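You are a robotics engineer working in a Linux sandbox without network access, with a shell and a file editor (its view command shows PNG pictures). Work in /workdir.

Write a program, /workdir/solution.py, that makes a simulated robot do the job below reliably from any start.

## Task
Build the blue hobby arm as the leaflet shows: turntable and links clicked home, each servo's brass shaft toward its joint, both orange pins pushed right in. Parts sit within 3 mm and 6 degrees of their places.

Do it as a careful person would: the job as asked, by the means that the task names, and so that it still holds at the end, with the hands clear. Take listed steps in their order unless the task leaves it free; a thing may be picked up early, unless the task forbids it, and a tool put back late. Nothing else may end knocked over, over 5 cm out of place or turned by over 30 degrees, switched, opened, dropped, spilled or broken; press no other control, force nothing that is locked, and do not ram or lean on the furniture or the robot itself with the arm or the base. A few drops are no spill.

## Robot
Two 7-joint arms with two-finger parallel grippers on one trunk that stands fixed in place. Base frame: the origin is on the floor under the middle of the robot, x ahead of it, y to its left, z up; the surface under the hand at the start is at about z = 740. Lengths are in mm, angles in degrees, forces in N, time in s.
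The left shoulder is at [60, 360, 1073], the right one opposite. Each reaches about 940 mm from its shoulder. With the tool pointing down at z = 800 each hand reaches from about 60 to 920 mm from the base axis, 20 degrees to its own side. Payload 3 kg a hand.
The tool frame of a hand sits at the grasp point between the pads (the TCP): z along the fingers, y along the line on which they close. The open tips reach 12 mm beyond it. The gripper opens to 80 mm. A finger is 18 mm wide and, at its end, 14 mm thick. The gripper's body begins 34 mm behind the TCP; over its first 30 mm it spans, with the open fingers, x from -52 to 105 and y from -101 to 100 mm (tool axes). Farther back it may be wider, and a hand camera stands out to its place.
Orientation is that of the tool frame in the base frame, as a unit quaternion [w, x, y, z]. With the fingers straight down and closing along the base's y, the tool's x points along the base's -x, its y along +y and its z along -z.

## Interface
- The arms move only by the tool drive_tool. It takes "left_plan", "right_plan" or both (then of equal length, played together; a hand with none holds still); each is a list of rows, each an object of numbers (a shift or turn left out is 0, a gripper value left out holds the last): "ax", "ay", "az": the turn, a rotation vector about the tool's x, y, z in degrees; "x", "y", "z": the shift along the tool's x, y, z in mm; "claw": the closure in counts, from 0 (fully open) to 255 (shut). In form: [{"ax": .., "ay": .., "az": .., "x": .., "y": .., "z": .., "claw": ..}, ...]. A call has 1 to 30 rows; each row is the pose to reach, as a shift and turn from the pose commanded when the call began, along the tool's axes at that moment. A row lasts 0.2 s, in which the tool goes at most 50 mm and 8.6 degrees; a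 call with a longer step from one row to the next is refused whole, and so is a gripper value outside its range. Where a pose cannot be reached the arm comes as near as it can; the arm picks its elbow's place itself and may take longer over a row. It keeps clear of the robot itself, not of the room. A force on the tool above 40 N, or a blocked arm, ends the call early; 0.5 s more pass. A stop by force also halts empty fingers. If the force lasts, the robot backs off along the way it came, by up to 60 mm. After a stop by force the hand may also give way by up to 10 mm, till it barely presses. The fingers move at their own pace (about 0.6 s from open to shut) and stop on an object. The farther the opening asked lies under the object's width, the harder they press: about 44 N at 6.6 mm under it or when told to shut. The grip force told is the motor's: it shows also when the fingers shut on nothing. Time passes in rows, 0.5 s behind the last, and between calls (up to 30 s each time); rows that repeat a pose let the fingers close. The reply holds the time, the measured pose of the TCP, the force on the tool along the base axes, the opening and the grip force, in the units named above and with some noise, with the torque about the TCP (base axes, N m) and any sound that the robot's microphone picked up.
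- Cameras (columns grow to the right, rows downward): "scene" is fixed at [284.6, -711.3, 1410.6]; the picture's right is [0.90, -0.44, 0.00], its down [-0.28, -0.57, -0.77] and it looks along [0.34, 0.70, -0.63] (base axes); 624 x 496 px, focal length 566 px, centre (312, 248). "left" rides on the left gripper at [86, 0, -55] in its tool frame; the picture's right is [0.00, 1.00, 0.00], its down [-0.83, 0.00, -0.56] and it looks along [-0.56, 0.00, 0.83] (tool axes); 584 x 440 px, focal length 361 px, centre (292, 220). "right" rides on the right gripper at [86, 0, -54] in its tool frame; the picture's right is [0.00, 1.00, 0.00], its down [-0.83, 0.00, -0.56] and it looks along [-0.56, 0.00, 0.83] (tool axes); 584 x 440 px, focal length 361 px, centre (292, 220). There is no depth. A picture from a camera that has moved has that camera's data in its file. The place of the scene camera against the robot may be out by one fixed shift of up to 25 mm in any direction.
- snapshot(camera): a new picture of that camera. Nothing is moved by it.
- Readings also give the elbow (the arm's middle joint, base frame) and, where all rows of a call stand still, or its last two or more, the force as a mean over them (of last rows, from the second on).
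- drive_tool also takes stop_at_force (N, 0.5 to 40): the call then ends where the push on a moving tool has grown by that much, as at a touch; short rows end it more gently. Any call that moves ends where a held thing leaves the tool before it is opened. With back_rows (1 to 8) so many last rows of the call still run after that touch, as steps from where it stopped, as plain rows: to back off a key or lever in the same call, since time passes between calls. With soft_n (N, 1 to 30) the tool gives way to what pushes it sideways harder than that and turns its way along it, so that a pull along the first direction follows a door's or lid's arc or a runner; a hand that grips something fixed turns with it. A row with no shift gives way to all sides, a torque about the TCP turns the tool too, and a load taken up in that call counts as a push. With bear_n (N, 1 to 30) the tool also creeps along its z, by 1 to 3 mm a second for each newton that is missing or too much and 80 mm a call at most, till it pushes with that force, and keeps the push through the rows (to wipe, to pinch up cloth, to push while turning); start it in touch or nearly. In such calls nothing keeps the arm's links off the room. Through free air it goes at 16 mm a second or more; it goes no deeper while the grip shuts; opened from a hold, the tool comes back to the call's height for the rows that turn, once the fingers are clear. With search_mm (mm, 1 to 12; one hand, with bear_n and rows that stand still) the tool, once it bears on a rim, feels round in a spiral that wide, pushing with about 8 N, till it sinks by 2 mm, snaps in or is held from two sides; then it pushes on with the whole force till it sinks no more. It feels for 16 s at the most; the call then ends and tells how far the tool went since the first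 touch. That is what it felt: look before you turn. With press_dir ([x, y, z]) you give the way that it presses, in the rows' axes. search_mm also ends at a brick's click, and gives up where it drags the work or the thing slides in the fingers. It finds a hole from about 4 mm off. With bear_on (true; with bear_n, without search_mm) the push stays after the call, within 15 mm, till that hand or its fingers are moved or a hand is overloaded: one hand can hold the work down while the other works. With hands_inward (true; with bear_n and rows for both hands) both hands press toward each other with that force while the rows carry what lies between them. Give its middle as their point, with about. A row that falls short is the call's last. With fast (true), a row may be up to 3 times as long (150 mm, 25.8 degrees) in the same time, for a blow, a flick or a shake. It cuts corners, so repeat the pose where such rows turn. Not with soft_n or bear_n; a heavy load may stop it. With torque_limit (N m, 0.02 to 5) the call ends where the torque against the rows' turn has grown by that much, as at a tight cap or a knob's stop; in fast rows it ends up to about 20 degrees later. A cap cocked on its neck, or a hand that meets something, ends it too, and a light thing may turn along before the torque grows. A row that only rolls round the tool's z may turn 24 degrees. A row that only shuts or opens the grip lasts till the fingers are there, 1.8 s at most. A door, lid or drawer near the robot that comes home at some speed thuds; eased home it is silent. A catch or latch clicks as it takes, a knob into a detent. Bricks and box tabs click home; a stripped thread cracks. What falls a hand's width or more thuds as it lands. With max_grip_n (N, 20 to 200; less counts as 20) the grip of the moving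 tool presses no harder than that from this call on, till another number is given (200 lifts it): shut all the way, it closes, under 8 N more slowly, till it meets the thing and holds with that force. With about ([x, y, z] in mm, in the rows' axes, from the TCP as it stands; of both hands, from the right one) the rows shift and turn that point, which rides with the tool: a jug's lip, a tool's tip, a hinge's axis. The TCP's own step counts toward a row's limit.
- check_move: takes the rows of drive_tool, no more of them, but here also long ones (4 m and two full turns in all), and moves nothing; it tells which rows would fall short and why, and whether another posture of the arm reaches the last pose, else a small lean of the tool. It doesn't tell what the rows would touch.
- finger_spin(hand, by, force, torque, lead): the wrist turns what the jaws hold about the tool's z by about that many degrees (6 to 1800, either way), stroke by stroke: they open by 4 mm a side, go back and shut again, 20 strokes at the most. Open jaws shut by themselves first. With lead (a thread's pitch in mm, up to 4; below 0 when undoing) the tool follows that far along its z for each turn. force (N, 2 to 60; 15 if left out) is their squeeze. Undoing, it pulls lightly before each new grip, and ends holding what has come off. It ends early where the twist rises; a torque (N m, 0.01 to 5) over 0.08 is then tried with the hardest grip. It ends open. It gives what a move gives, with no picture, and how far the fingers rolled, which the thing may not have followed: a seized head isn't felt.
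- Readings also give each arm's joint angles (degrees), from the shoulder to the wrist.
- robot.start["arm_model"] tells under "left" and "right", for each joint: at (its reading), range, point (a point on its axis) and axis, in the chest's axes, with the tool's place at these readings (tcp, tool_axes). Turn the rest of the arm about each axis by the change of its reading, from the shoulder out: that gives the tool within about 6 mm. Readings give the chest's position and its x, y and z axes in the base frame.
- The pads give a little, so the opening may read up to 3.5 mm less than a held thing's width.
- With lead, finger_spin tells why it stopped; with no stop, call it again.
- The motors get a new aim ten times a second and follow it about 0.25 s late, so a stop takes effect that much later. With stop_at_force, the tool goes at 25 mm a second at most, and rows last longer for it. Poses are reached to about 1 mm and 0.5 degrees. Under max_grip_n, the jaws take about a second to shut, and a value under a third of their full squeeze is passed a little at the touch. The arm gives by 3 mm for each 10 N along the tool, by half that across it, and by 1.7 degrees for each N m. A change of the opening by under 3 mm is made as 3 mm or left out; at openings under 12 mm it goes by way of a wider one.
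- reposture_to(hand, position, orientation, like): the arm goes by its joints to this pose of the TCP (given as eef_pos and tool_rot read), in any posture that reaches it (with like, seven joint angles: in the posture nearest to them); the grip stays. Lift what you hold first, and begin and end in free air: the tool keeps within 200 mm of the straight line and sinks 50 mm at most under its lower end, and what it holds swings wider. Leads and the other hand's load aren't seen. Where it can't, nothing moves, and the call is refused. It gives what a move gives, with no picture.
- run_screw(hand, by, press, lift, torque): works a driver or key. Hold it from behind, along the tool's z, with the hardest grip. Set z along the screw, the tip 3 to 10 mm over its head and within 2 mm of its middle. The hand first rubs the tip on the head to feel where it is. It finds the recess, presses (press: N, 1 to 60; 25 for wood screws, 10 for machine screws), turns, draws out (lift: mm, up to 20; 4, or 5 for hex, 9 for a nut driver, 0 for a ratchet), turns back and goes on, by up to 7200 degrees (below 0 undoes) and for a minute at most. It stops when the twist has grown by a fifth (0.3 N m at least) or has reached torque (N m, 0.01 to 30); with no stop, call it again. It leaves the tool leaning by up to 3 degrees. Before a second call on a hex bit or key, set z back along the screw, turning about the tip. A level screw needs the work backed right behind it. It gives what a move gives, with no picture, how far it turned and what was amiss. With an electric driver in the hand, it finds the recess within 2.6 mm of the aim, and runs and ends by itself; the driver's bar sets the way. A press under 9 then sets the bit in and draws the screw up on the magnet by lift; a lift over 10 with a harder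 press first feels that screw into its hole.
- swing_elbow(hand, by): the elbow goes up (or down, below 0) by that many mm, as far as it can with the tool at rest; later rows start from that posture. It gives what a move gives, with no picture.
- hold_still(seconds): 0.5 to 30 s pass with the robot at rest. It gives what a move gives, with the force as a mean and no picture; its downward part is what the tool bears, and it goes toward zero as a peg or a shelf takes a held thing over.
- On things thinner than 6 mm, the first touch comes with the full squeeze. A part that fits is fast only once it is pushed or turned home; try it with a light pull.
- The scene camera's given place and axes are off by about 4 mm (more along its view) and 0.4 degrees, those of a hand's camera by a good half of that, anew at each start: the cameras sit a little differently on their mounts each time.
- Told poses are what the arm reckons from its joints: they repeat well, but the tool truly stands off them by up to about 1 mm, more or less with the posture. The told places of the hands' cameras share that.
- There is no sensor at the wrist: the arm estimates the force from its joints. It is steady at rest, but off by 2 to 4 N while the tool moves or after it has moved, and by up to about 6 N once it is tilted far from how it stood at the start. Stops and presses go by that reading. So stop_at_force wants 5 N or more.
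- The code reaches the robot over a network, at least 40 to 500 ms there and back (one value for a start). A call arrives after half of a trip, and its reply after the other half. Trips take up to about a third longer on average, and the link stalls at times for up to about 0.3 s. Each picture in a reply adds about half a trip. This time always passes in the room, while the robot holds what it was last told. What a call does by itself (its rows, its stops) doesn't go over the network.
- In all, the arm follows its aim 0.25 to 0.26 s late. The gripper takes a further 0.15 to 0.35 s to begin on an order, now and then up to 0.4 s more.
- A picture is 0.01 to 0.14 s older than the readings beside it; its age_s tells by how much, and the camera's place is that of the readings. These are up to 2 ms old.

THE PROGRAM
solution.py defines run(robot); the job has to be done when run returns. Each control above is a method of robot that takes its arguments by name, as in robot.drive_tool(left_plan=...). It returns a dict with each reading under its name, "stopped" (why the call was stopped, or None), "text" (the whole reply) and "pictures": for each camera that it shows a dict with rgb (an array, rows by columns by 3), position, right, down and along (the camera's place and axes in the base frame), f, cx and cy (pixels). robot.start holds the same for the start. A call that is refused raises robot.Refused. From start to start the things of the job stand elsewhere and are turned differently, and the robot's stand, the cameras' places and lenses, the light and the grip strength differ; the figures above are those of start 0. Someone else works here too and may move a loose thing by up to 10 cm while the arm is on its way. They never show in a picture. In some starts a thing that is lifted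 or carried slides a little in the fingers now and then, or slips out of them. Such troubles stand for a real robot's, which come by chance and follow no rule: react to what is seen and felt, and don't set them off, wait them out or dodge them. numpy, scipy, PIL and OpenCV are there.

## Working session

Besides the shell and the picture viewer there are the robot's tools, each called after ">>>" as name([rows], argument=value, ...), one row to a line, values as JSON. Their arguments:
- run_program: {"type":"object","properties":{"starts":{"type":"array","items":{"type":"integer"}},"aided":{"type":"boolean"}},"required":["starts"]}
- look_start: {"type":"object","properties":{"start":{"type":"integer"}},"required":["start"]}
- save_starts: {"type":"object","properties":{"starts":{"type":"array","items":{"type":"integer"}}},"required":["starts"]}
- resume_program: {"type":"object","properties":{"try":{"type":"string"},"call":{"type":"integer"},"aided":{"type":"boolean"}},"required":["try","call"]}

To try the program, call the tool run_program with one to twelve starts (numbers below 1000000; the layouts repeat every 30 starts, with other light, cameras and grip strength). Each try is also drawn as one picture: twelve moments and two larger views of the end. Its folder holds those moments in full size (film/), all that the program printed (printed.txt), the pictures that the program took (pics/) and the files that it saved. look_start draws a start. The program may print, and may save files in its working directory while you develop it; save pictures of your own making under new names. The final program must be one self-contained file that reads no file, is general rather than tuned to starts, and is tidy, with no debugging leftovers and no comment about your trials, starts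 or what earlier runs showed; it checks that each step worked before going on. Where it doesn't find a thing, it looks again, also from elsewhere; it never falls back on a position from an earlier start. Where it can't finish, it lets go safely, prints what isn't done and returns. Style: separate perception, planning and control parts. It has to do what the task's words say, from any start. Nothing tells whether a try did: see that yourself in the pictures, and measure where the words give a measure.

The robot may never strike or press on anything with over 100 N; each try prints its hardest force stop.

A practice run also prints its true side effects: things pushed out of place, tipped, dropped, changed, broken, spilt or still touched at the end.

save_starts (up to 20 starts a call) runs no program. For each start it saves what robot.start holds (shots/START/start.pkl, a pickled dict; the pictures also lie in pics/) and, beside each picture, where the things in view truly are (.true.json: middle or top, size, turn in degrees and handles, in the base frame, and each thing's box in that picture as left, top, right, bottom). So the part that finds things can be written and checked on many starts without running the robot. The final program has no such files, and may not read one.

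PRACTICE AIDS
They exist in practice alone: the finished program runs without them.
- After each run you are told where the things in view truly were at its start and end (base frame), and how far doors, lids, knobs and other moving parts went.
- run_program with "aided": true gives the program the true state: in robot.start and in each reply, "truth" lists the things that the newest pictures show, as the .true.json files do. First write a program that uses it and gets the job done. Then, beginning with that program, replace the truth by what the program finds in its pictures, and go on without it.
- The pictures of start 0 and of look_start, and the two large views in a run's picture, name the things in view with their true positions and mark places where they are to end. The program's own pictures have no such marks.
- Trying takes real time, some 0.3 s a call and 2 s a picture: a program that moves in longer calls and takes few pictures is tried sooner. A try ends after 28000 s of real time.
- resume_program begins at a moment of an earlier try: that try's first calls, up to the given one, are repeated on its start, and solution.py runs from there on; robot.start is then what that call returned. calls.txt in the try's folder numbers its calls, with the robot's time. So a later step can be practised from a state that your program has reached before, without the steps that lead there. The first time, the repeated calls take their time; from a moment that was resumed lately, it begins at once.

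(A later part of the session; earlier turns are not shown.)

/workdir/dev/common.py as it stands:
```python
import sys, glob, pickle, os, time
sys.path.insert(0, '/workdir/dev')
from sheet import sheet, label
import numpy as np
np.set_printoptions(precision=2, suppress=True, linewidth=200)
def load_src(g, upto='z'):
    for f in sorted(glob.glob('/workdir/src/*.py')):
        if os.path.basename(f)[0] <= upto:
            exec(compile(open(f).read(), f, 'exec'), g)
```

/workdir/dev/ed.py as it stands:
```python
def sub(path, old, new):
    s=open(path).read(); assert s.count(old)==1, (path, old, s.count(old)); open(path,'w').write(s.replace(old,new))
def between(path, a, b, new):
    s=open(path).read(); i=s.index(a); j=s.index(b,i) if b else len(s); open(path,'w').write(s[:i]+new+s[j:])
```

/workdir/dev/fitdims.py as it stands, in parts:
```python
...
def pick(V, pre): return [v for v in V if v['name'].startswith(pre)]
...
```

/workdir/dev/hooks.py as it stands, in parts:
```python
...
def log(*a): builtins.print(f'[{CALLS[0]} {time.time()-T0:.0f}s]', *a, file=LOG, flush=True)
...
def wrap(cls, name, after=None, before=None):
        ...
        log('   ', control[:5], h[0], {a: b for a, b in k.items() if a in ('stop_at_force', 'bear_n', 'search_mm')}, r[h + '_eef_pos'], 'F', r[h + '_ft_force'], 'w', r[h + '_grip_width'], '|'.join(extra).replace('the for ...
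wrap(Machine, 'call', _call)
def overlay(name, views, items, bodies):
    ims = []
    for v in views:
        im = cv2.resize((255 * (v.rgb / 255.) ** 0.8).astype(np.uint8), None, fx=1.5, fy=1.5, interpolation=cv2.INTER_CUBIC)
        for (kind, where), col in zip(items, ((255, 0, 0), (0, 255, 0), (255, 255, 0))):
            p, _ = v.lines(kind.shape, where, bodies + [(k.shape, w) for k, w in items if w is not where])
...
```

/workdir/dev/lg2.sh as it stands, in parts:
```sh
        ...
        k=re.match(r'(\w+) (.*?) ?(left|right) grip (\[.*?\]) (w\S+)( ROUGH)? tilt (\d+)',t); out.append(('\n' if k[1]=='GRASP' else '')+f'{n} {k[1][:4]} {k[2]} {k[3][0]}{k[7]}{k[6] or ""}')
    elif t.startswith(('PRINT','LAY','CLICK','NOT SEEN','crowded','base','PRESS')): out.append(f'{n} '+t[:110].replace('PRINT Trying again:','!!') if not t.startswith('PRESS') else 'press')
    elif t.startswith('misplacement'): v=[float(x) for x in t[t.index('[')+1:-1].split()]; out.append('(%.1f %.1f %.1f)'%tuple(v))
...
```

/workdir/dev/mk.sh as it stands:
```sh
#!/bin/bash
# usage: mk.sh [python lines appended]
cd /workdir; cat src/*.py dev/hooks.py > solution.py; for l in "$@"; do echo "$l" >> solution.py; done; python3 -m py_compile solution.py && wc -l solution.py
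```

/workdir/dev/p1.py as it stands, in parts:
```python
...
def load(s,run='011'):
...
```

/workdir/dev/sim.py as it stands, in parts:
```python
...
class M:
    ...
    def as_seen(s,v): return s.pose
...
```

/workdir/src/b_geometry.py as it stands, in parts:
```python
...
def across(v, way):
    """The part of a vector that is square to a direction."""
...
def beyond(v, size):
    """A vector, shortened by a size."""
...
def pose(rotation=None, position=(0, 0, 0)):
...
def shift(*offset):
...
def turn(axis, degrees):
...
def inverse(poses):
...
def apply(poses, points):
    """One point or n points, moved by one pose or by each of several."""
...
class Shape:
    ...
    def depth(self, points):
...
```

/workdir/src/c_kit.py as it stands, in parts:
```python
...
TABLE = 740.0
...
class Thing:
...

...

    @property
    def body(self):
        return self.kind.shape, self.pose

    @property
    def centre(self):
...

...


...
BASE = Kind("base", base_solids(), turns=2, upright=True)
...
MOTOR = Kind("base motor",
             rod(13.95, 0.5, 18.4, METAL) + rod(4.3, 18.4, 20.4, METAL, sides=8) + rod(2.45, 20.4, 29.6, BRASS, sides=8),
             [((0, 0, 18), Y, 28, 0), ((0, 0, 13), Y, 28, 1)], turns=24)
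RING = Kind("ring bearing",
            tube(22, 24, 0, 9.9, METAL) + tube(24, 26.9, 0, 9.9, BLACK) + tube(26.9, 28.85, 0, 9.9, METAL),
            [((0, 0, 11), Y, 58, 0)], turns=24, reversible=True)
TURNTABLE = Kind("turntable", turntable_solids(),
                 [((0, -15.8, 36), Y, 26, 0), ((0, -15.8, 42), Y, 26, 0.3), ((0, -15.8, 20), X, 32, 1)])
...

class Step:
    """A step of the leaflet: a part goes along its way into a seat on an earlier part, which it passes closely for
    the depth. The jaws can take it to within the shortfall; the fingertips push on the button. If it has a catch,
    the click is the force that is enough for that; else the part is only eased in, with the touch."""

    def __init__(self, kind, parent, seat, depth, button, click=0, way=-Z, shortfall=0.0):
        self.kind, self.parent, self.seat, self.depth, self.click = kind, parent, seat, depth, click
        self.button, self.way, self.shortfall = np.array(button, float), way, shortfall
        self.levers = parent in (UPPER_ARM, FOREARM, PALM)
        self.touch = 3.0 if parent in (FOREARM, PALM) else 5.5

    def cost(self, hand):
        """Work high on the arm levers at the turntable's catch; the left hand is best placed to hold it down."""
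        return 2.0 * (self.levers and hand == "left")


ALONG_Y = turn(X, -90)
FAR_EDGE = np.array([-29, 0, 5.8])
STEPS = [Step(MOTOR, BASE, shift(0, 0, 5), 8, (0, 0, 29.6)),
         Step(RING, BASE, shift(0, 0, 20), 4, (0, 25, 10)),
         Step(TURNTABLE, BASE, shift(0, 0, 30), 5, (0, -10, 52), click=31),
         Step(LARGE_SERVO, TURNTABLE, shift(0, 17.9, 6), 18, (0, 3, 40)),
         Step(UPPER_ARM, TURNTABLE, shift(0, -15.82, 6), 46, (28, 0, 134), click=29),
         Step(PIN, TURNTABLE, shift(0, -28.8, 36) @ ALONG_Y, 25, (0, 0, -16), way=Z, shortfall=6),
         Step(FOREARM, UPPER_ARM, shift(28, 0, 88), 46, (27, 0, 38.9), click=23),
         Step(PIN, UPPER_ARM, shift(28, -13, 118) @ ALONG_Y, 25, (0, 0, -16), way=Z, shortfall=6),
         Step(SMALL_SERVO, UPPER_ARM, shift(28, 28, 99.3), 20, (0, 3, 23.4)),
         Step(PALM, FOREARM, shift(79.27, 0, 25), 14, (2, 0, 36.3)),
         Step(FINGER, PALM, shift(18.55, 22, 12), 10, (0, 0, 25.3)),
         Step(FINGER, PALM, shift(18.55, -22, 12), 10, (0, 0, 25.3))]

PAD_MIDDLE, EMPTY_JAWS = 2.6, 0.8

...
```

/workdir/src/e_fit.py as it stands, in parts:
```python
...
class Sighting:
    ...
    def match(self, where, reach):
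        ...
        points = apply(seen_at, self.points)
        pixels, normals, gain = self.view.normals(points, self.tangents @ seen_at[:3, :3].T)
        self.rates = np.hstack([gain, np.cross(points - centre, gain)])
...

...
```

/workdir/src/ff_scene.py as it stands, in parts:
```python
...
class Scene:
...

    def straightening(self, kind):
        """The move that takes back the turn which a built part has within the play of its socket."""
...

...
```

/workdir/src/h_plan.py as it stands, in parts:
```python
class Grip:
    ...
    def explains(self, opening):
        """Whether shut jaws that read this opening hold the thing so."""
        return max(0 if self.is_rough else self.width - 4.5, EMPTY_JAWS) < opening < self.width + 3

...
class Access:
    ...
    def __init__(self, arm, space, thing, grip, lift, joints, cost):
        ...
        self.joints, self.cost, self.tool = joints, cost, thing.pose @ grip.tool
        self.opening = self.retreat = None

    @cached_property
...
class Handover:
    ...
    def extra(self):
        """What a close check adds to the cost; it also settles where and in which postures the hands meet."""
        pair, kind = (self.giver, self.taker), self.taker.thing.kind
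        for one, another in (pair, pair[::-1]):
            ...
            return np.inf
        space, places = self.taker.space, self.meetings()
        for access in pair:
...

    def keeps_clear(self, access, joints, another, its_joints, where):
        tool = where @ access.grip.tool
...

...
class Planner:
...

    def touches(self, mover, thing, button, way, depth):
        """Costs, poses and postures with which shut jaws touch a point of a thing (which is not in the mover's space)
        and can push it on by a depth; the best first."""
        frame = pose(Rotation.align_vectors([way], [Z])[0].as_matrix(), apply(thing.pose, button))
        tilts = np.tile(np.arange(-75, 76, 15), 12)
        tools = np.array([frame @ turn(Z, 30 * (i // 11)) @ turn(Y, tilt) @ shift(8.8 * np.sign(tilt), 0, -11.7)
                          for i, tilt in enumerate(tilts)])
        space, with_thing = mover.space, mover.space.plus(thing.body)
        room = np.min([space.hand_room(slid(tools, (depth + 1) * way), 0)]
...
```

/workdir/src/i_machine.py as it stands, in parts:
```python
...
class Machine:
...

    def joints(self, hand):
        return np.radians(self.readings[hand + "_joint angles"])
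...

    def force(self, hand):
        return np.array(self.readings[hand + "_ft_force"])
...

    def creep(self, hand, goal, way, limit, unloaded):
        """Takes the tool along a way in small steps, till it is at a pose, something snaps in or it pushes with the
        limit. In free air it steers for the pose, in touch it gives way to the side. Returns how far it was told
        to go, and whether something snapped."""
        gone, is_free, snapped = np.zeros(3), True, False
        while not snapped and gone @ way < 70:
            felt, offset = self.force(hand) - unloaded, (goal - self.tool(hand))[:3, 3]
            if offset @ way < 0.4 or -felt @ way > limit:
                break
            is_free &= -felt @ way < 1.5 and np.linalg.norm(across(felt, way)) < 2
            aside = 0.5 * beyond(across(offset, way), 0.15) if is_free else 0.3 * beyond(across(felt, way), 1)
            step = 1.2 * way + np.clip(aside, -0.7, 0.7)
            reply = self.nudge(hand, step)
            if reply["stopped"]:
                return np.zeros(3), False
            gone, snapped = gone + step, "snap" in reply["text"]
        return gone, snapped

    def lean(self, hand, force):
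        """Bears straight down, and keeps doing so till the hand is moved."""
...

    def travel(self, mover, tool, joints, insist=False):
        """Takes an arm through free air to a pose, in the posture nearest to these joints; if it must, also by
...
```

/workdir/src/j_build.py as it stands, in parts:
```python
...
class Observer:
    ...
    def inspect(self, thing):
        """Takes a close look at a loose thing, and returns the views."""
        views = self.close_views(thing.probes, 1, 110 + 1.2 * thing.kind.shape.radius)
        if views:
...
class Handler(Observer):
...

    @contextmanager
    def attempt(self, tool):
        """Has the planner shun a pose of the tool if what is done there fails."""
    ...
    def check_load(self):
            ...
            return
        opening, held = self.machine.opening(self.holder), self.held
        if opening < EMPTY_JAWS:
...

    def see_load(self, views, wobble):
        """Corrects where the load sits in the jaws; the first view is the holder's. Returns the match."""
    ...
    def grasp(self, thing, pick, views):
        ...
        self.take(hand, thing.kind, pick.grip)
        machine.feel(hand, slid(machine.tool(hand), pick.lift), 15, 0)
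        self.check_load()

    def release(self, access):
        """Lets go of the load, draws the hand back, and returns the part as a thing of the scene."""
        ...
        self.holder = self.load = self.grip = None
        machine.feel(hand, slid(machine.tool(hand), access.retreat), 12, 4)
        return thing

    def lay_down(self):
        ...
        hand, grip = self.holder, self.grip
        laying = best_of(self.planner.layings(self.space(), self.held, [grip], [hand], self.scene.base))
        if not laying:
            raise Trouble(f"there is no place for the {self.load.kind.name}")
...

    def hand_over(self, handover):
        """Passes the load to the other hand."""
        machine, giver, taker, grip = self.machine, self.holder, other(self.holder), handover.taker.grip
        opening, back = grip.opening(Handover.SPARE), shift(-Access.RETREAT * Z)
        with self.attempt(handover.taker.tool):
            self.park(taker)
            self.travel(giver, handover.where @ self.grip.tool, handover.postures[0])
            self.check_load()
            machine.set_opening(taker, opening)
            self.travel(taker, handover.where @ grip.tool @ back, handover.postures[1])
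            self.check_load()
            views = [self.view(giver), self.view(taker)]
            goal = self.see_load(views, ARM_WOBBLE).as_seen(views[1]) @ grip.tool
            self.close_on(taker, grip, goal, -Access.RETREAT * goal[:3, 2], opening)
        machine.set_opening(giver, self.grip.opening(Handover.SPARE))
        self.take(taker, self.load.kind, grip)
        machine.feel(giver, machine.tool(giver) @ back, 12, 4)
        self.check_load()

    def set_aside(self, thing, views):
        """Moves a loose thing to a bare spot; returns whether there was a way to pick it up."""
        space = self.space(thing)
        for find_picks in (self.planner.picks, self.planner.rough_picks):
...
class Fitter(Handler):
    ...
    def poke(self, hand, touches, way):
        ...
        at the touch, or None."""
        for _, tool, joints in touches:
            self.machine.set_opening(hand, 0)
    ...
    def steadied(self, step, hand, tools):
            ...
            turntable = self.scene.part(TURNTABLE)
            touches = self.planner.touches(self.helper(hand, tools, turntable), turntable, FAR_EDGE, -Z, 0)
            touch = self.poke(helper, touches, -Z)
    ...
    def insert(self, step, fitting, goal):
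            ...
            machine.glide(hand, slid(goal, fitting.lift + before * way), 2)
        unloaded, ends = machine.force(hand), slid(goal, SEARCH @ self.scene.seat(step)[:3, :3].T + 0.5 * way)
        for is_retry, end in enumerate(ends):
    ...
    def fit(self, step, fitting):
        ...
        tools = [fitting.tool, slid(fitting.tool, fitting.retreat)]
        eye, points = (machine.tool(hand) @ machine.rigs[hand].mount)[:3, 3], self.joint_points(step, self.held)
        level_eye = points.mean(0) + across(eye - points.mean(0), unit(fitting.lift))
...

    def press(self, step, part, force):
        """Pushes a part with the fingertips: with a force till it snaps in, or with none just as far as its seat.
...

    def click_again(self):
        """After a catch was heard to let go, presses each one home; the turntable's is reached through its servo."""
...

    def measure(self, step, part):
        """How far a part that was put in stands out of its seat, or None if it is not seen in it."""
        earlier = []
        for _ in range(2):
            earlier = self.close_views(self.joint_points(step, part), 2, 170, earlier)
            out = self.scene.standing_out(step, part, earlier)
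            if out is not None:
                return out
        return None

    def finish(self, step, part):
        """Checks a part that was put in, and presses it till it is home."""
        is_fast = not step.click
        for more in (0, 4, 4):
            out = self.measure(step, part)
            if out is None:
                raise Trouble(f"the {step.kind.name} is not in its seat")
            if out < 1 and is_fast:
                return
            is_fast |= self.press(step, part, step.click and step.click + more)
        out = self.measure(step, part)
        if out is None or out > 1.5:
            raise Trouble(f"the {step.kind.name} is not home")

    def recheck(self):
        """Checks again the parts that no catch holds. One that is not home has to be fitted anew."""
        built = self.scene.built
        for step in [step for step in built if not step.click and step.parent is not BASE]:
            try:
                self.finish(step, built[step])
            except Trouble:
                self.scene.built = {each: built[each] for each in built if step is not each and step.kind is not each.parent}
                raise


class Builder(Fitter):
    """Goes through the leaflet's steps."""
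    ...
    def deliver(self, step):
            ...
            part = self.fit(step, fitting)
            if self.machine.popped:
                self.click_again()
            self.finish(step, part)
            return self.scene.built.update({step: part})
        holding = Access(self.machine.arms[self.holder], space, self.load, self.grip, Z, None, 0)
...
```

View /workdir/m.png

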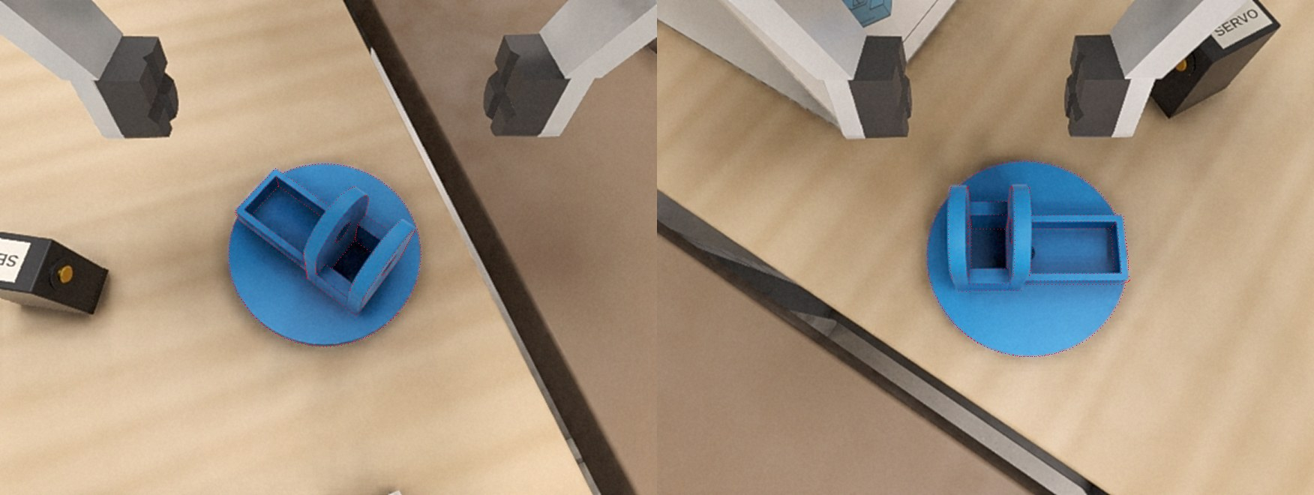

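```bash
cd /workdir && cp -r src /tmp/src_038 && cat > /tmp/e1.py <<'E'
import sys; sys.path.insert(0,'dev')
from ed import *
# ---- machine
between('src/i_machine.py','    def creep(self','    def lean(self','''    def creep(self, hand, goal, way, limit, unloaded):
        """Takes the tool along a way in small steps, till it is at a pose, something snaps in or it pushes with the
        limit. It steers for the pose, but gives way to a clear push from the side. Returns how far it was told to
        go, and whether something snapped."""
        gone, snapped = np.zeros(3), False
        while not snapped and gone @ way < 70:
            felt, offset = self.force(hand) - unloaded, (goal - self.tool(hand))[:3, 3]
            if offset @ way < 0.3 or -felt @ way > limit:
                break
            is_free = -felt @ way < 2 and np.linalg.norm(across(felt, way)) < 2.5
            aside = 0.35 * beyond(across(offset, way), 0.2) if is_free else 0.2 * beyond(across(felt, way), 4)
            step = np.clip(0.4 * offset @ way, 0.6, 1.2) * way + np.clip(aside, -0.6, 0.6)
            reply = self.nudge(hand, step)
            if reply["stopped"]:
                return np.zeros(3), False
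            gone, snapped = gone + step, "snap" in reply["text"]
        return gone, snapped

''')
between('src/i_machine.py','    def travel(self',None,'''    def reposture(self, hand, goal, joints):
        """Has the robot take an arm to a told pose by its joints; returns whether it agreed to."""
        turned = np.roll(Rotation.from_matrix(goal[:3, :3]).as_quat(), 1)
        self.landings[hand] = []
        try:
            reply = self.call("reposture_to", hand=hand, position=goal[:3, 3].tolist(),
                              orientation=turned.tolist(), like=np.degrees(joints).tolist())
        except Trouble:
            return False
        if reply["stopped"]:
            raise Trouble(f"the {hand} arm stopped: {reply['stopped']}")
        return True

    def travel(self, mover, tool, joints, insist=False):
        """Takes an arm through free air to a pose, in the posture nearest to these joints; if it must, also by
        a tight way. A stage that the robot refuses is halved. Returns whether there was a way."""
        arm, hand = mover.arm, mover.arm.hand
        last = arm.solve(tool[None], joints, ease=False, margin=3)[0][0]
        path = mover.path(last) or (mover.tight_path(last) if insist else None)
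        if path is None:
            return False
        stages = [stage for start, end in zip([mover.joints] + path, path) for stage in mover.stages(start, end)]
        refusals = 0
        while stages and refusals < 3:
            goal = arm.forward(stages[0])[0][0] if stages[1:] else shift(self.rigs[hand].offset) @ tool
            if self.reposture(hand, goal, stages[0]):
                del stages[0]
            else:
                stages.insert(0, (self.joints(hand) + stages[0]) / 2)
                refusals += 1
        return not stages
''')
sub('src/i_machine.py','''    def force(self, hand):''','''    @property
    def was_stopped(self):
        return bool(self.readings.get("stopped"))

    def force(self, hand):''')
# ---- kit
between('src/c_kit.py','class Step:','PAD_MIDDLE','''class Step:
    """A step of the leaflet: a part goes along its way into a seat on an earlier part, which it passes closely for
    the depth. The jaws take it to within the shortfall; the fingertips push on the button. If it has a catch,
    the click is the force that is enough for that; else the part is only eased in, with the touch."""

    def __init__(self, kind, parent, seat, depth, button, click=0, way=-Z, shortfall=0.0):
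        self.kind, self.parent, self.seat, self.depth, self.click = kind, parent, seat, depth, click
        self.button, self.way, self.shortfall = np.array(button, float), way, shortfall
        self.levers = parent in (UPPER_ARM, FOREARM, PALM)
        self.touch = 3.0 if parent in (FOREARM, PALM) else 4.0 if self.levers else 5.5

    def cost(self, hand):
        """Work high on the arm levers at the turntable's catch; the left hand is best placed to hold it down."""
        return 2.0 * (self.levers and hand == "left")


ALONG_Y = turn(X, -90)
HOLD_DOWN_SPOTS = np.array([(-29, 0, 5.8), (-27, -16, 5.8), (-25, 18, 5.8)])
STEPS = [Step(MOTOR, BASE, shift(0, 0, 5), 8, (0, 0, 29.6)),
         Step(RING, BASE, shift(0, 0, 20), 4, (0, 25, 10)),
         Step(TURNTABLE, BASE, shift(0, 0, 30), 5, (0, -10, 52), click=31),
         Step(LARGE_SERVO, TURNTABLE, shift(0, 17.9, 6), 18, (0, 3, 40)),
         Step(UPPER_ARM, TURNTABLE, shift(0, -15.82, 6), 46, (28, 0, 134), click=29, shortfall=1),
         Step(PIN, TURNTABLE, shift(0, -28.8, 36) @ ALONG_Y, 25, (0, 0, -16), way=Z, shortfall=6),
         Step(FOREARM, UPPER_ARM, shift(28, 0, 88), 46, (27, 0, 38.9), click=23, shortfall=2),
         Step(PIN, UPPER_ARM, shift(28, -13, 118) @ ALONG_Y, 25, (0, 0, -16), way=Z, shortfall=6),
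         Step(SMALL_SERVO, UPPER_ARM, shift(28, 28, 99.3), 20, (0, 3, 23.4), shortfall=0.5),
         Step(PALM, FOREARM, shift(79.27, 0, 25), 14, (2, 0, 36.3), shortfall=0.5),
         Step(FINGER, PALM, shift(18.55, 22, 12), 10, (0, 0, 25.3), shortfall=0.8),
         Step(FINGER, PALM, shift(18.55, -22, 12), 10, (0, 0, 25.3), shortfall=0.8)]

''')
# ---- plan
sub('src/h_plan.py','< opening < self.width + 3','< opening < self.width + 2')
sub('src/h_plan.py','        self.opening = self.retreat = None\n','        self.opening, self.retreat = grip.opening(14), -self.tool[:3, 2] * self.RETREAT\n')
between('src/h_plan.py','''        pair, kind = (self.giver''','''        space, places = self.taker.space''','''        pair = self.giver, self.taker
        if not self.is_roomy(*pair) or not self.is_roomy(*pair[::-1]) or np.isinf(self.giver.extra + self.taker.extra):
            return np.inf
''')
sub('src/h_plan.py','''    def keeps_clear(self''','''    def is_roomy(self, one, another):
        """Whether one hand can come, shut its jaws and go while the other holds the part."""
        aloft = shift(2 * TABLE * Z)
        part = Space([(one.thing.kind.shape, aloft)])
        hand = Space([(hand_shape(round(another.grip.width)), aloft @ another.grip.tool)])
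        way, opening = track(aloft @ one.grip.tool, -one.grip.tool[:3, 2], Access.RETREAT), one.grip.opening(self.SPARE)
        return (part.hand_room(way, opening).min() > 0 and hand.hand_room(way, opening).min() > 1.5
                and hand.hand_room(way[:1], one.grip.width)[0] > 1.5)

    def keeps_clear(self''')
sub('src/h_plan.py','''    def touches(self, mover, thing, button, way, depth):
        """Costs, poses and postures with which shut jaws touch a point of a thing (which is not in the mover's space)
        and can push it on by a depth; the best first."""
        frame = pose(Rotation.align_vectors([way], [Z])[0].as_matrix(), apply(thing.pose, button))
        tilts = np.tile(np.arange(-75, 76, 15), 12)
        tools = np.array([frame @ turn(Z, 30 * (i // 11)) @ turn(Y, tilt) @ shift(8.8 * np.sign(tilt), 0, -11.7)
                          for i, tilt in enumerate(tilts)])
''','''    def touches(self, mover, thing, buttons, way, depth):
        """Costs, poses and postures with which shut jaws touch one of some points of a thing (which is not in the
        mover's space) and can push it on by a depth; the best first."""
        axes = Rotation.align_vectors([way], [Z])[0].as_matrix()
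        aims = list(product(apply(thing.pose, buttons), range(0, 360, 30), range(-75, 76, 15)))
        tools = np.array([pose(axes, point) @ turn(Z, heading) @ turn(Y, tilt) @ shift(8.8 * np.sign(tilt), 0, -11.7)
                          for point, heading, tilt in aims])
        tilts = np.array([tilt for _, _, tilt in aims])
''')
# ---- build
sub('src/j_build.py','''        views = self.close_views(thing.probes, 1, 110''','''        views = self.close_views(thing.probes, 2, 110''')
sub('src/j_build.py','''Takes a close look at a loose thing''','''Takes a close look at a loose thing from two sides''')
between('src/j_build.py','''        opening, held = self.machine.opening(self.holder), self.held''','''    def see_load''','''        if self.machine.was_stopped or not self.grip.explains(self.machine.opening(self.holder)):
            self.machine.set_opening(self.holder, 0)
        opening, held = self.machine.opening(self.holder), self.held
        if opening < EMPTY_JAWS:
            self.last_seen[held.kind] = held.centre
            self.holder = self.load = self.grip = None
            raise Trouble(f"the {held.kind.name} slipped out")
        if not self.grip.explains(opening):
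            self.grip = Grip(self.grip.tool, max(self.grip.width, opening + 2), is_rough=True)
            raise Trouble(f"the {held.kind.name} has turned in the jaws")

''')
sub('src/j_build.py','''        machine.feel(hand, slid(machine.tool(hand), pick.lift), 15, 0)
        self.check_load()

''','''        down = machine.tool(hand)
        is_up = any(machine.feel(hand, slid(down, pick.lift), 15, 0) < 5 for _ in range(2))
        self.check_load()
        if not is_up:
            machine.feel(hand, down, 5)
            self.forget(self.release(pick))
            raise Trouble(f"the {thing.kind.name} does not come free")

    def draw_back(self, hand, offset):
        """Draws open jaws off a thing; if they catch on it, they open wider."""
        machine = self.machine
        goal = slid(machine.tool(hand), offset)
        if machine.feel(hand, goal, 12, 4) > 15:
            machine.set_opening(hand, min(machine.opening(hand) + 12, 80))
            if machine.feel(hand, goal, 12, 4) > 15:
                raise Trouble(f"the {hand} hand is caught")

''')
sub('src/j_build.py','''        machine.feel(hand, slid(machine.tool(hand), access.retreat), 12, 4)
''','''        self.draw_back(hand, access.retreat)
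''')
sub('src/j_build.py','''        laying = best_of(self.planner.layings(self.space(), self.held, [grip], [hand], self.scene.base))
''','''        layings = self.planner.layings(self.space(), self.held, [grip], [hand], self.scene.base)
        laying = best_of(layings) or min(layings, key=lambda laying: laying.cost, default=None)
''')
between('src/j_build.py','''    def hand_over(self''','''    def set_aside''','''    def hand_over(self, handover):
        """Passes the load to the other hand, which first has a look at it from the side."""
        machine, giver, taker, grip = self.machine, self.holder, other(self.holder), handover.taker.grip
        opening, ready = grip.opening(Handover.SPARE), handover.where @ grip.tool @ shift(-Access.RETREAT * Z)
        with self.attempt(handover.taker.tool):
            self.park(taker)
            self.travel(giver, handover.where @ self.grip.tool, handover.postures[0])
            self.check_load()
            machine.set_opening(taker, opening)
            eyes = [machine.eye(giver), (ready @ machine.rigs[taker].mount)[:3, 3]]
            views = [self.view(taker)] if self.look_at(self.mover(taker), self.held.probes, 170, eyes) else []
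            self.travel(taker, ready, handover.postures[1])
            self.check_load()
            views = [self.view(giver), *views, self.view(taker)]
            goal = self.see_load(views, ARM_WOBBLE).as_seen(views[-1]) @ grip.tool
            self.close_on(taker, grip, goal, -Access.RETREAT * goal[:3, 2], opening)
        machine.set_opening(giver, self.grip.opening(Handover.SPARE))
        self.take(taker, self.load.kind, grip)
        self.draw_back(giver, -Access.RETREAT * machine.tool(giver)[:3, 2])
        self.check_load()

''')
sub('src/i_machine.py','''    def joints(self, hand):''','''    def eye(self, hand):
        return (self.tool(hand) @ self.rigs[hand].mount)[:3, 3]

    def joints(self, hand):''')
sub('src/j_build.py','''(machine.tool(hand) @ machine.rigs[hand].mount)[:3, 3], self.joint''','''machine.eye(hand), self.joint''')
between('src/j_build.py','''        for _, tool, joints in touches:''','''    @contextmanager
    def steadied''','''        if touches:
            self.machine.set_opening(hand, 0)
        return next((tool for _, tool, joints in touches
                     if self.machine.travel(self.mover(hand), slid(tool, -30 * way), joints)), None)

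''')
sub('src/j_build.py','turntable, FAR_EDGE, -Z, 0)','turntable, HOLD_DOWN_SPOTS, -Z, 0)')
sub('src/j_build.py','[:3, :3].T + 0.5 * way)','[:3, :3].T)')
between('src/j_build.py','''    def press(self''','''    def click_again''','''    def reach_for(self, step, part, way, depth):
        """Brings the better placed hand to just before a part's button. Returns it with the tool's pose at the touch."""
        movers = {hand: Mover(arm, self.space(part), arm.home, 0) for hand, arm in self.machine.arms.items()}
        touches = {hand: self.planner.touches(movers[hand], part, step.button[None], way, depth) for hand in HANDS}
        costs = {hand: step.cost(hand) + touches[hand][0][0] for hand in HANDS if touches[hand]}
        for hand in sorted(costs, key=costs.get):
            self.park(other(hand))
            touch = self.poke(hand, touches[hand], way)
            if touch is not None:
                return hand, touch
        return None, None

    def press(self, step, part, force):
        """Pushes a part with the fingertips: with a force till it snaps in, or with none just as far as its seat.
        Returns whether it snapped."""
        machine, seat = self.machine, self.scene.seat(step)
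        way = seat[:3, :3] @ step.way
        out = (seat - part.pose)[:3, 3] @ way
        hand, touch = self.reach_for(step, part, way, out)
        if not hand:
            return False
        view = self.view(hand)
        self.scene.anchor(self.scene.parent(step), [view], [])
        touch = machine.tool(hand) @ inverse(view.tool) @ touch
        with self.steadied(step, hand, [touch]):
            for before in (14, 8, 3):
                machine.glide(hand, slid(touch, -before * way), 4)
            end = slid(touch, (out + (6 if force else -0.2 * step.levers)) * way)
            gone, snapped = machine.creep(hand, end, way, force or step.touch, machine.force(hand))
            machine.nudge(hand, -gone)
            machine.glide(hand, slid(touch, -30 * way), 6)
        return snapped

''')
between('src/j_build.py','''    def measure(self''','''class Builder''','''    def measure(self, step, part):
        """How far a part that was put in stands out of its seat, with all earlier catches home."""
        if self.machine.popped:
            self.click_again()
        earlier = []
        for _ in range(2):
            earlier = self.close_views(self.joint_points(step, part), 2, 170, earlier)
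            out = self.scene.standing_out(step, part, earlier)
            if out is not None:
                return out
        raise Trouble(f"the {step.kind.name} is not in its seat")

    def finish(self, step, part, tolerance):
        """Checks a part that was put in, and presses it till it is home."""
        is_fast = not step.click
        for more in (0, 4, 4):
            if self.measure(step, part) < tolerance and is_fast:
                return
            is_fast |= self.press(step, part, step.click and step.click + more)
        if self.measure(step, part) > 1.6:
            raise Trouble(f"the {step.kind.name} is not home")

    def recheck(self):
        """Checks again the parts that no catch holds. One that is not home has to be fitted anew."""
        built = self.scene.built
        for step in [step for step in built if not step.click and step.parent is not BASE]:
            try:
                self.finish(step, built[step], 1.6)
            except Trouble:
                self.scene.unbuild(step)
                raise


''')
sub('src/j_build.py','''            if self.machine.popped:
                self.click_again()
            self.finish(step, part)
''','''            self.finish(step, part, 1.1)
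''')
sub('src/ff_scene.py','''    def straightening(self''','''    def unbuild(self, step):
        """Counts the part of a step as loose again, and so those that sit on it."""
        self.built = {each: part for each, part in self.built.items()
                      if each is not step and each.parent is not step.kind}

    def straightening(self''')
sub('dev/hooks.py','''wrap(Machine, 'call', _call)''','''wrap(Machine, 'call', _call)
_plain_call = Machine.call
def _logged_call(self, control, **k):
    try: return _plain_call(self, control, **k)
    except Trouble as t: log('REFUSED', str(t)[:400]); raise
Machine.call = _logged_call''')
sub('dev/lg2.sh',"('PRINT','LAY',","('PRINT','REFUSED','LAY',")
E
python3 /tmp/e1.py && dev/mk.sh "MAX_TROUBLES=14" && cat dev/sim.py | head -80
```

```text
2842 solution.py
"""Runs the whole logic on a cached world with a kinematic stand-in for the robot and perfect sight."""
from common import *
import copy, traceback, builtins
load_src(globals())
KINDS={k.name:k for k in list(globals().values()) if isinstance(k,Kind)}
def tilt(T): return round(math.degrees(math.acos(np.clip(-T[2,2],-1,1))))
def load_world(s):
    T,cl,st,mounts=pickle.load(open(f'/workdir/dev/world{s}.pkl','rb')); c=Clutter.__new__(Clutter); c.__dict__=cl; c.distance=c.distance.astype(np.float32)
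    return [Thing(KINDS[n],p) for n,p in T],c,st,mounts
OUT=[]; VERBOSE=os.environ.get('V')
def say(*a):
    OUT.append(' '.join(map(str,a)))
    if VERBOSE: builtins.print(*a,flush=True)
def print(*a): say('!!',' '.join(map(str,a)).replace('Trying again: ',''))
class Fake:
    class Refused(Exception): pass
    def __init__(s,st):
        s.arms={h:Arm(st,h) for h in HANDS}; s.q={h:s.arms[h].home.copy() for h in HANDS}; s.w={h:80 for h in HANDS}; s.shut=0
        s.start={**st,**s.read(),'pictures':{h:dict(right=X,down=Y,along=Z,position=X) for h in HANDS}}
    def read(s,text=''):
        r=dict(text=text,stopped=None)
        for h in HANDS:
            T=s.arms[h].forward(s.q[h])[0][0]
            r.update({h+'_eef_pos':T[:3,3],h+'_tool_rot':np.roll(Rotation.from_matrix(T[:3,:3]).as_quat(),1),h+'_joint angles':np.degrees(s.q[h]),h+'_grip_width':s.w[h],h+'_ft_force':[0,0,0]})
        return r
    def reposture_to(s,hand,position,orientation,like): s.q[hand]=np.radians(like); return s.read()
    def drive_tool(s,left_plan=None,right_plan=None,**k):
        h,rows=('left',left_plan) if left_plan else ('right',right_plan); r=rows[-1]
        assert len(rows)<=30,len(rows)
        if 'claw' in r: s.w[h]=80*(1-r['claw']/255) or s.shut
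        T=s.arms[h].forward(s.q[h])[0][0]@pose(Rotation.from_rotvec([r.get(a,0) for a in ('ax','ay','az')],degrees=True).as_matrix(),[r.get(a,0) for a in 'xyz'])
        q,ok=s.arms[h].solve(T[None],s.q[h],ease=False,margin=1)
        if not ok[0]: say('UNREACHED')
        s.q[h]=q[0]; return s.read()
class M:
    is_sound=True
    def __init__(s,p): s.pose=p
    def as_seen(s,v): return s.pose
    def fits(s,v): return True
class V:
    def __init__(s,b,h): s.tool=b.machine.tool(h); s.eye=(s.tool@b.machine.rigs[h].mount)[:3,3]
Observer.view=lambda b,h:V(b,h)
Scene.review=lambda s,t,v:M(t.pose); Scene.anchor=lambda *a:None; Scene.in_jaws=lambda s,l,v,w:M(v[0].tool@l.pose)
Scene.standing_out=lambda s,step,part,v:misplacement(step,s.seat(step),part.pose)[0]
LOST={}
def wrap(cls,name,before=None,after=None):
    f=getattr(cls,name)
    def g(self,*a,**k):
        if before: before(self,*a,**k)
        r=f(self,*a,**k)
        if after: after(self,r,*a,**k)
        return r
    setattr(cls,name,g)
def ac(a): return f'{a.arm.hand[0]}{tilt(a.tool)}{"R"*a.grip.is_rough}'
def nm(k): return k.name.split()[-1][:4] if 'servo' not in k.name else k.name[:5]
wrap(Observer,'forget',lambda b,t:LOST.update({t.kind:t}))
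def _search(s,kind,*a):
    if kind in LOST: s.things.append(LOST.pop(kind)); return True
Scene.search=_search
wrap(Handler,'close_on',lambda b,h,g,*a:setattr(b.machine.robot,'shut',g.width-1),lambda b,*a:setattr(b.machine.robot,'shut',0))
wrap(Handler,'grasp',lambda b,t,p,v:say(nm(t.kind)+':'+ac(p)))
wrap(Handler,'lay_down',lambda b:say('LAY'))
wrap(Handler,'hand_over',lambda b,h:say(f'HAND({h.cost+h.extra:.1f})'))
wrap(Fitter,'fit',lambda b,s,f:say('>'+ac(f)))
wrap(Fitter,'line_up',lambda b,s,f,h:len(h)<2 and say('unwatched'))
wrap(Fitter,'poke',None,lambda b,r,h,*a:r is None and say('nopoke'))
wrap(Observer,'close_views',None,lambda b,r,p,n,*a:len(r)<n and say('fewviews'))
def _press(b,r,step,part,f): part.pose=b.scene.seat(step)
wrap(Fitter,'press',None,_press); _cr=Machine.creep; Machine.creep=lambda *a:(_cr(*a)[0],True)
wrap(Builder,'advance',lambda b,s:T.__setitem__(0,time.time()),lambda b,r,s:time.time()-T[0]>25 and say(f'{time.time()-T[0]:.0f}s')); T=[0]
def make(s):
    things,cl,st,mounts=load_world(s); b=Builder(Fake(st)); sc=b.scene=Scene.__new__(Scene)
    sc.things,sc.base,sc.built,sc.clutter=things,things[0],{},cl; b.unseen=None
    for h in HANDS: b.machine.rigs[h].mount=mounts[h]
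    return b
def go(b,name):
    t0=time.time(); OUT.clear()
    try: b.in_the_way=b.crowded(); b.assemble(); b.withdraw(); say('DONE')
    except Trouble as t: say('FAILED',t)
    except Exception: say(traceback.format_exc()[-600:])
```

```bash
cd /workdir && python3 - <<'E'
import sys; sys.path.insert(0,'dev')
from ed import *
sub('src/j_build.py','''        if self.measure(step, part) > 1.6:''','''        if self.measure(step, part) > (1.6 if is_fast else 0.7):''')
sub('dev/sim.py','''s.pose=p
''','''s.pose=p
''') if False else None
E
export OMP_NUM_THREADS=1 OPENBLAS_NUM_THREADS=1; ls dev/world*.pkl | wc -l; tail -5 dev/sim.py; cd dev; (timeout 500 python3 sim.py 3 9 12 > /tmp/s1.txt 2>&1 &  timeout 500 python3 sim.py 15 19 20 > /tmp/s2.txt 2>&1; wait); cat /tmp/s1.txt /tmp/s2.txt | cut -c1-900
```

```text
11
    except Trouble as t: say('FAILED',t)
    except Exception: say(traceback.format_exc()[-600:])
    builtins.print(f'{name}: {time.time()-t0:.0f}s',' '.join(OUT)[:1200],flush=True)
if __name__=='__main__':
    for s in sys.argv[1:]: go(make(s),s)
3: 195s arm:l24 LAY pin:l15 LAY moto:l0 >l0 bear:l0 >l0 turn:l0 >l0 large:l10 >l10 arm:r14 >r90 pin:l15 >l47 fore:l20 HAND(2.5) >r30 pin:r0 >r0 small:r1 >r0 nopoke palm:r5 >r10 fing:r12 >r0 fing:r12 >r0 DONE
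9: 183s arm:r6 LAY moto:r0 >r0 bear:l0 >l0 turn:l0 >l0 large:l1 >l0 arm:r14 >r90 pin:l15 >l47 fore:r5 HAND(4.4) >l20 nopoke pin:r0 >r0 small:r0 >r0 nopoke palm:r15 >r0 fing:r16 >r10 fing:r22 >r10 DONE
15: 241s small:r0 LAY fing:l1 LAY fing:r2 LAY moto:l1 >l0 bear:l0 >l0 turn:l0 >l0 large:l0 >l0 arm:r4 HAND(1.7) >l0 pin:l15 >l47 fore:r3 HAND(5.3) >l0 nopoke pin:r15 >r15 small:r0 >r0 nopoke palm:r15 >r0 fing:l10 >l90 nopoke fing:r11 >r0 DONE
19: 200s pin:r15 LAY small:r0 LAY fing:l17 LAY moto:r1 >r0 bear:r0 >r0 turn:l0 >l0 large:l1 >l0 arm:l14 HAND(1.6) >r0 pin:l15 >l47 fore:r1 HAND(4.1) >l30 nopoke pin:r0 >r0 small:r0 >r0 nopoke palm:r4 >r10 fing:r12 >r0 fing:l0 HAND(5.6) >r90 DONE
```

```bash
cd /workdir && dev/mk.sh "MAX_TROUBLES=14"
```

```text
2842 solution.py
```

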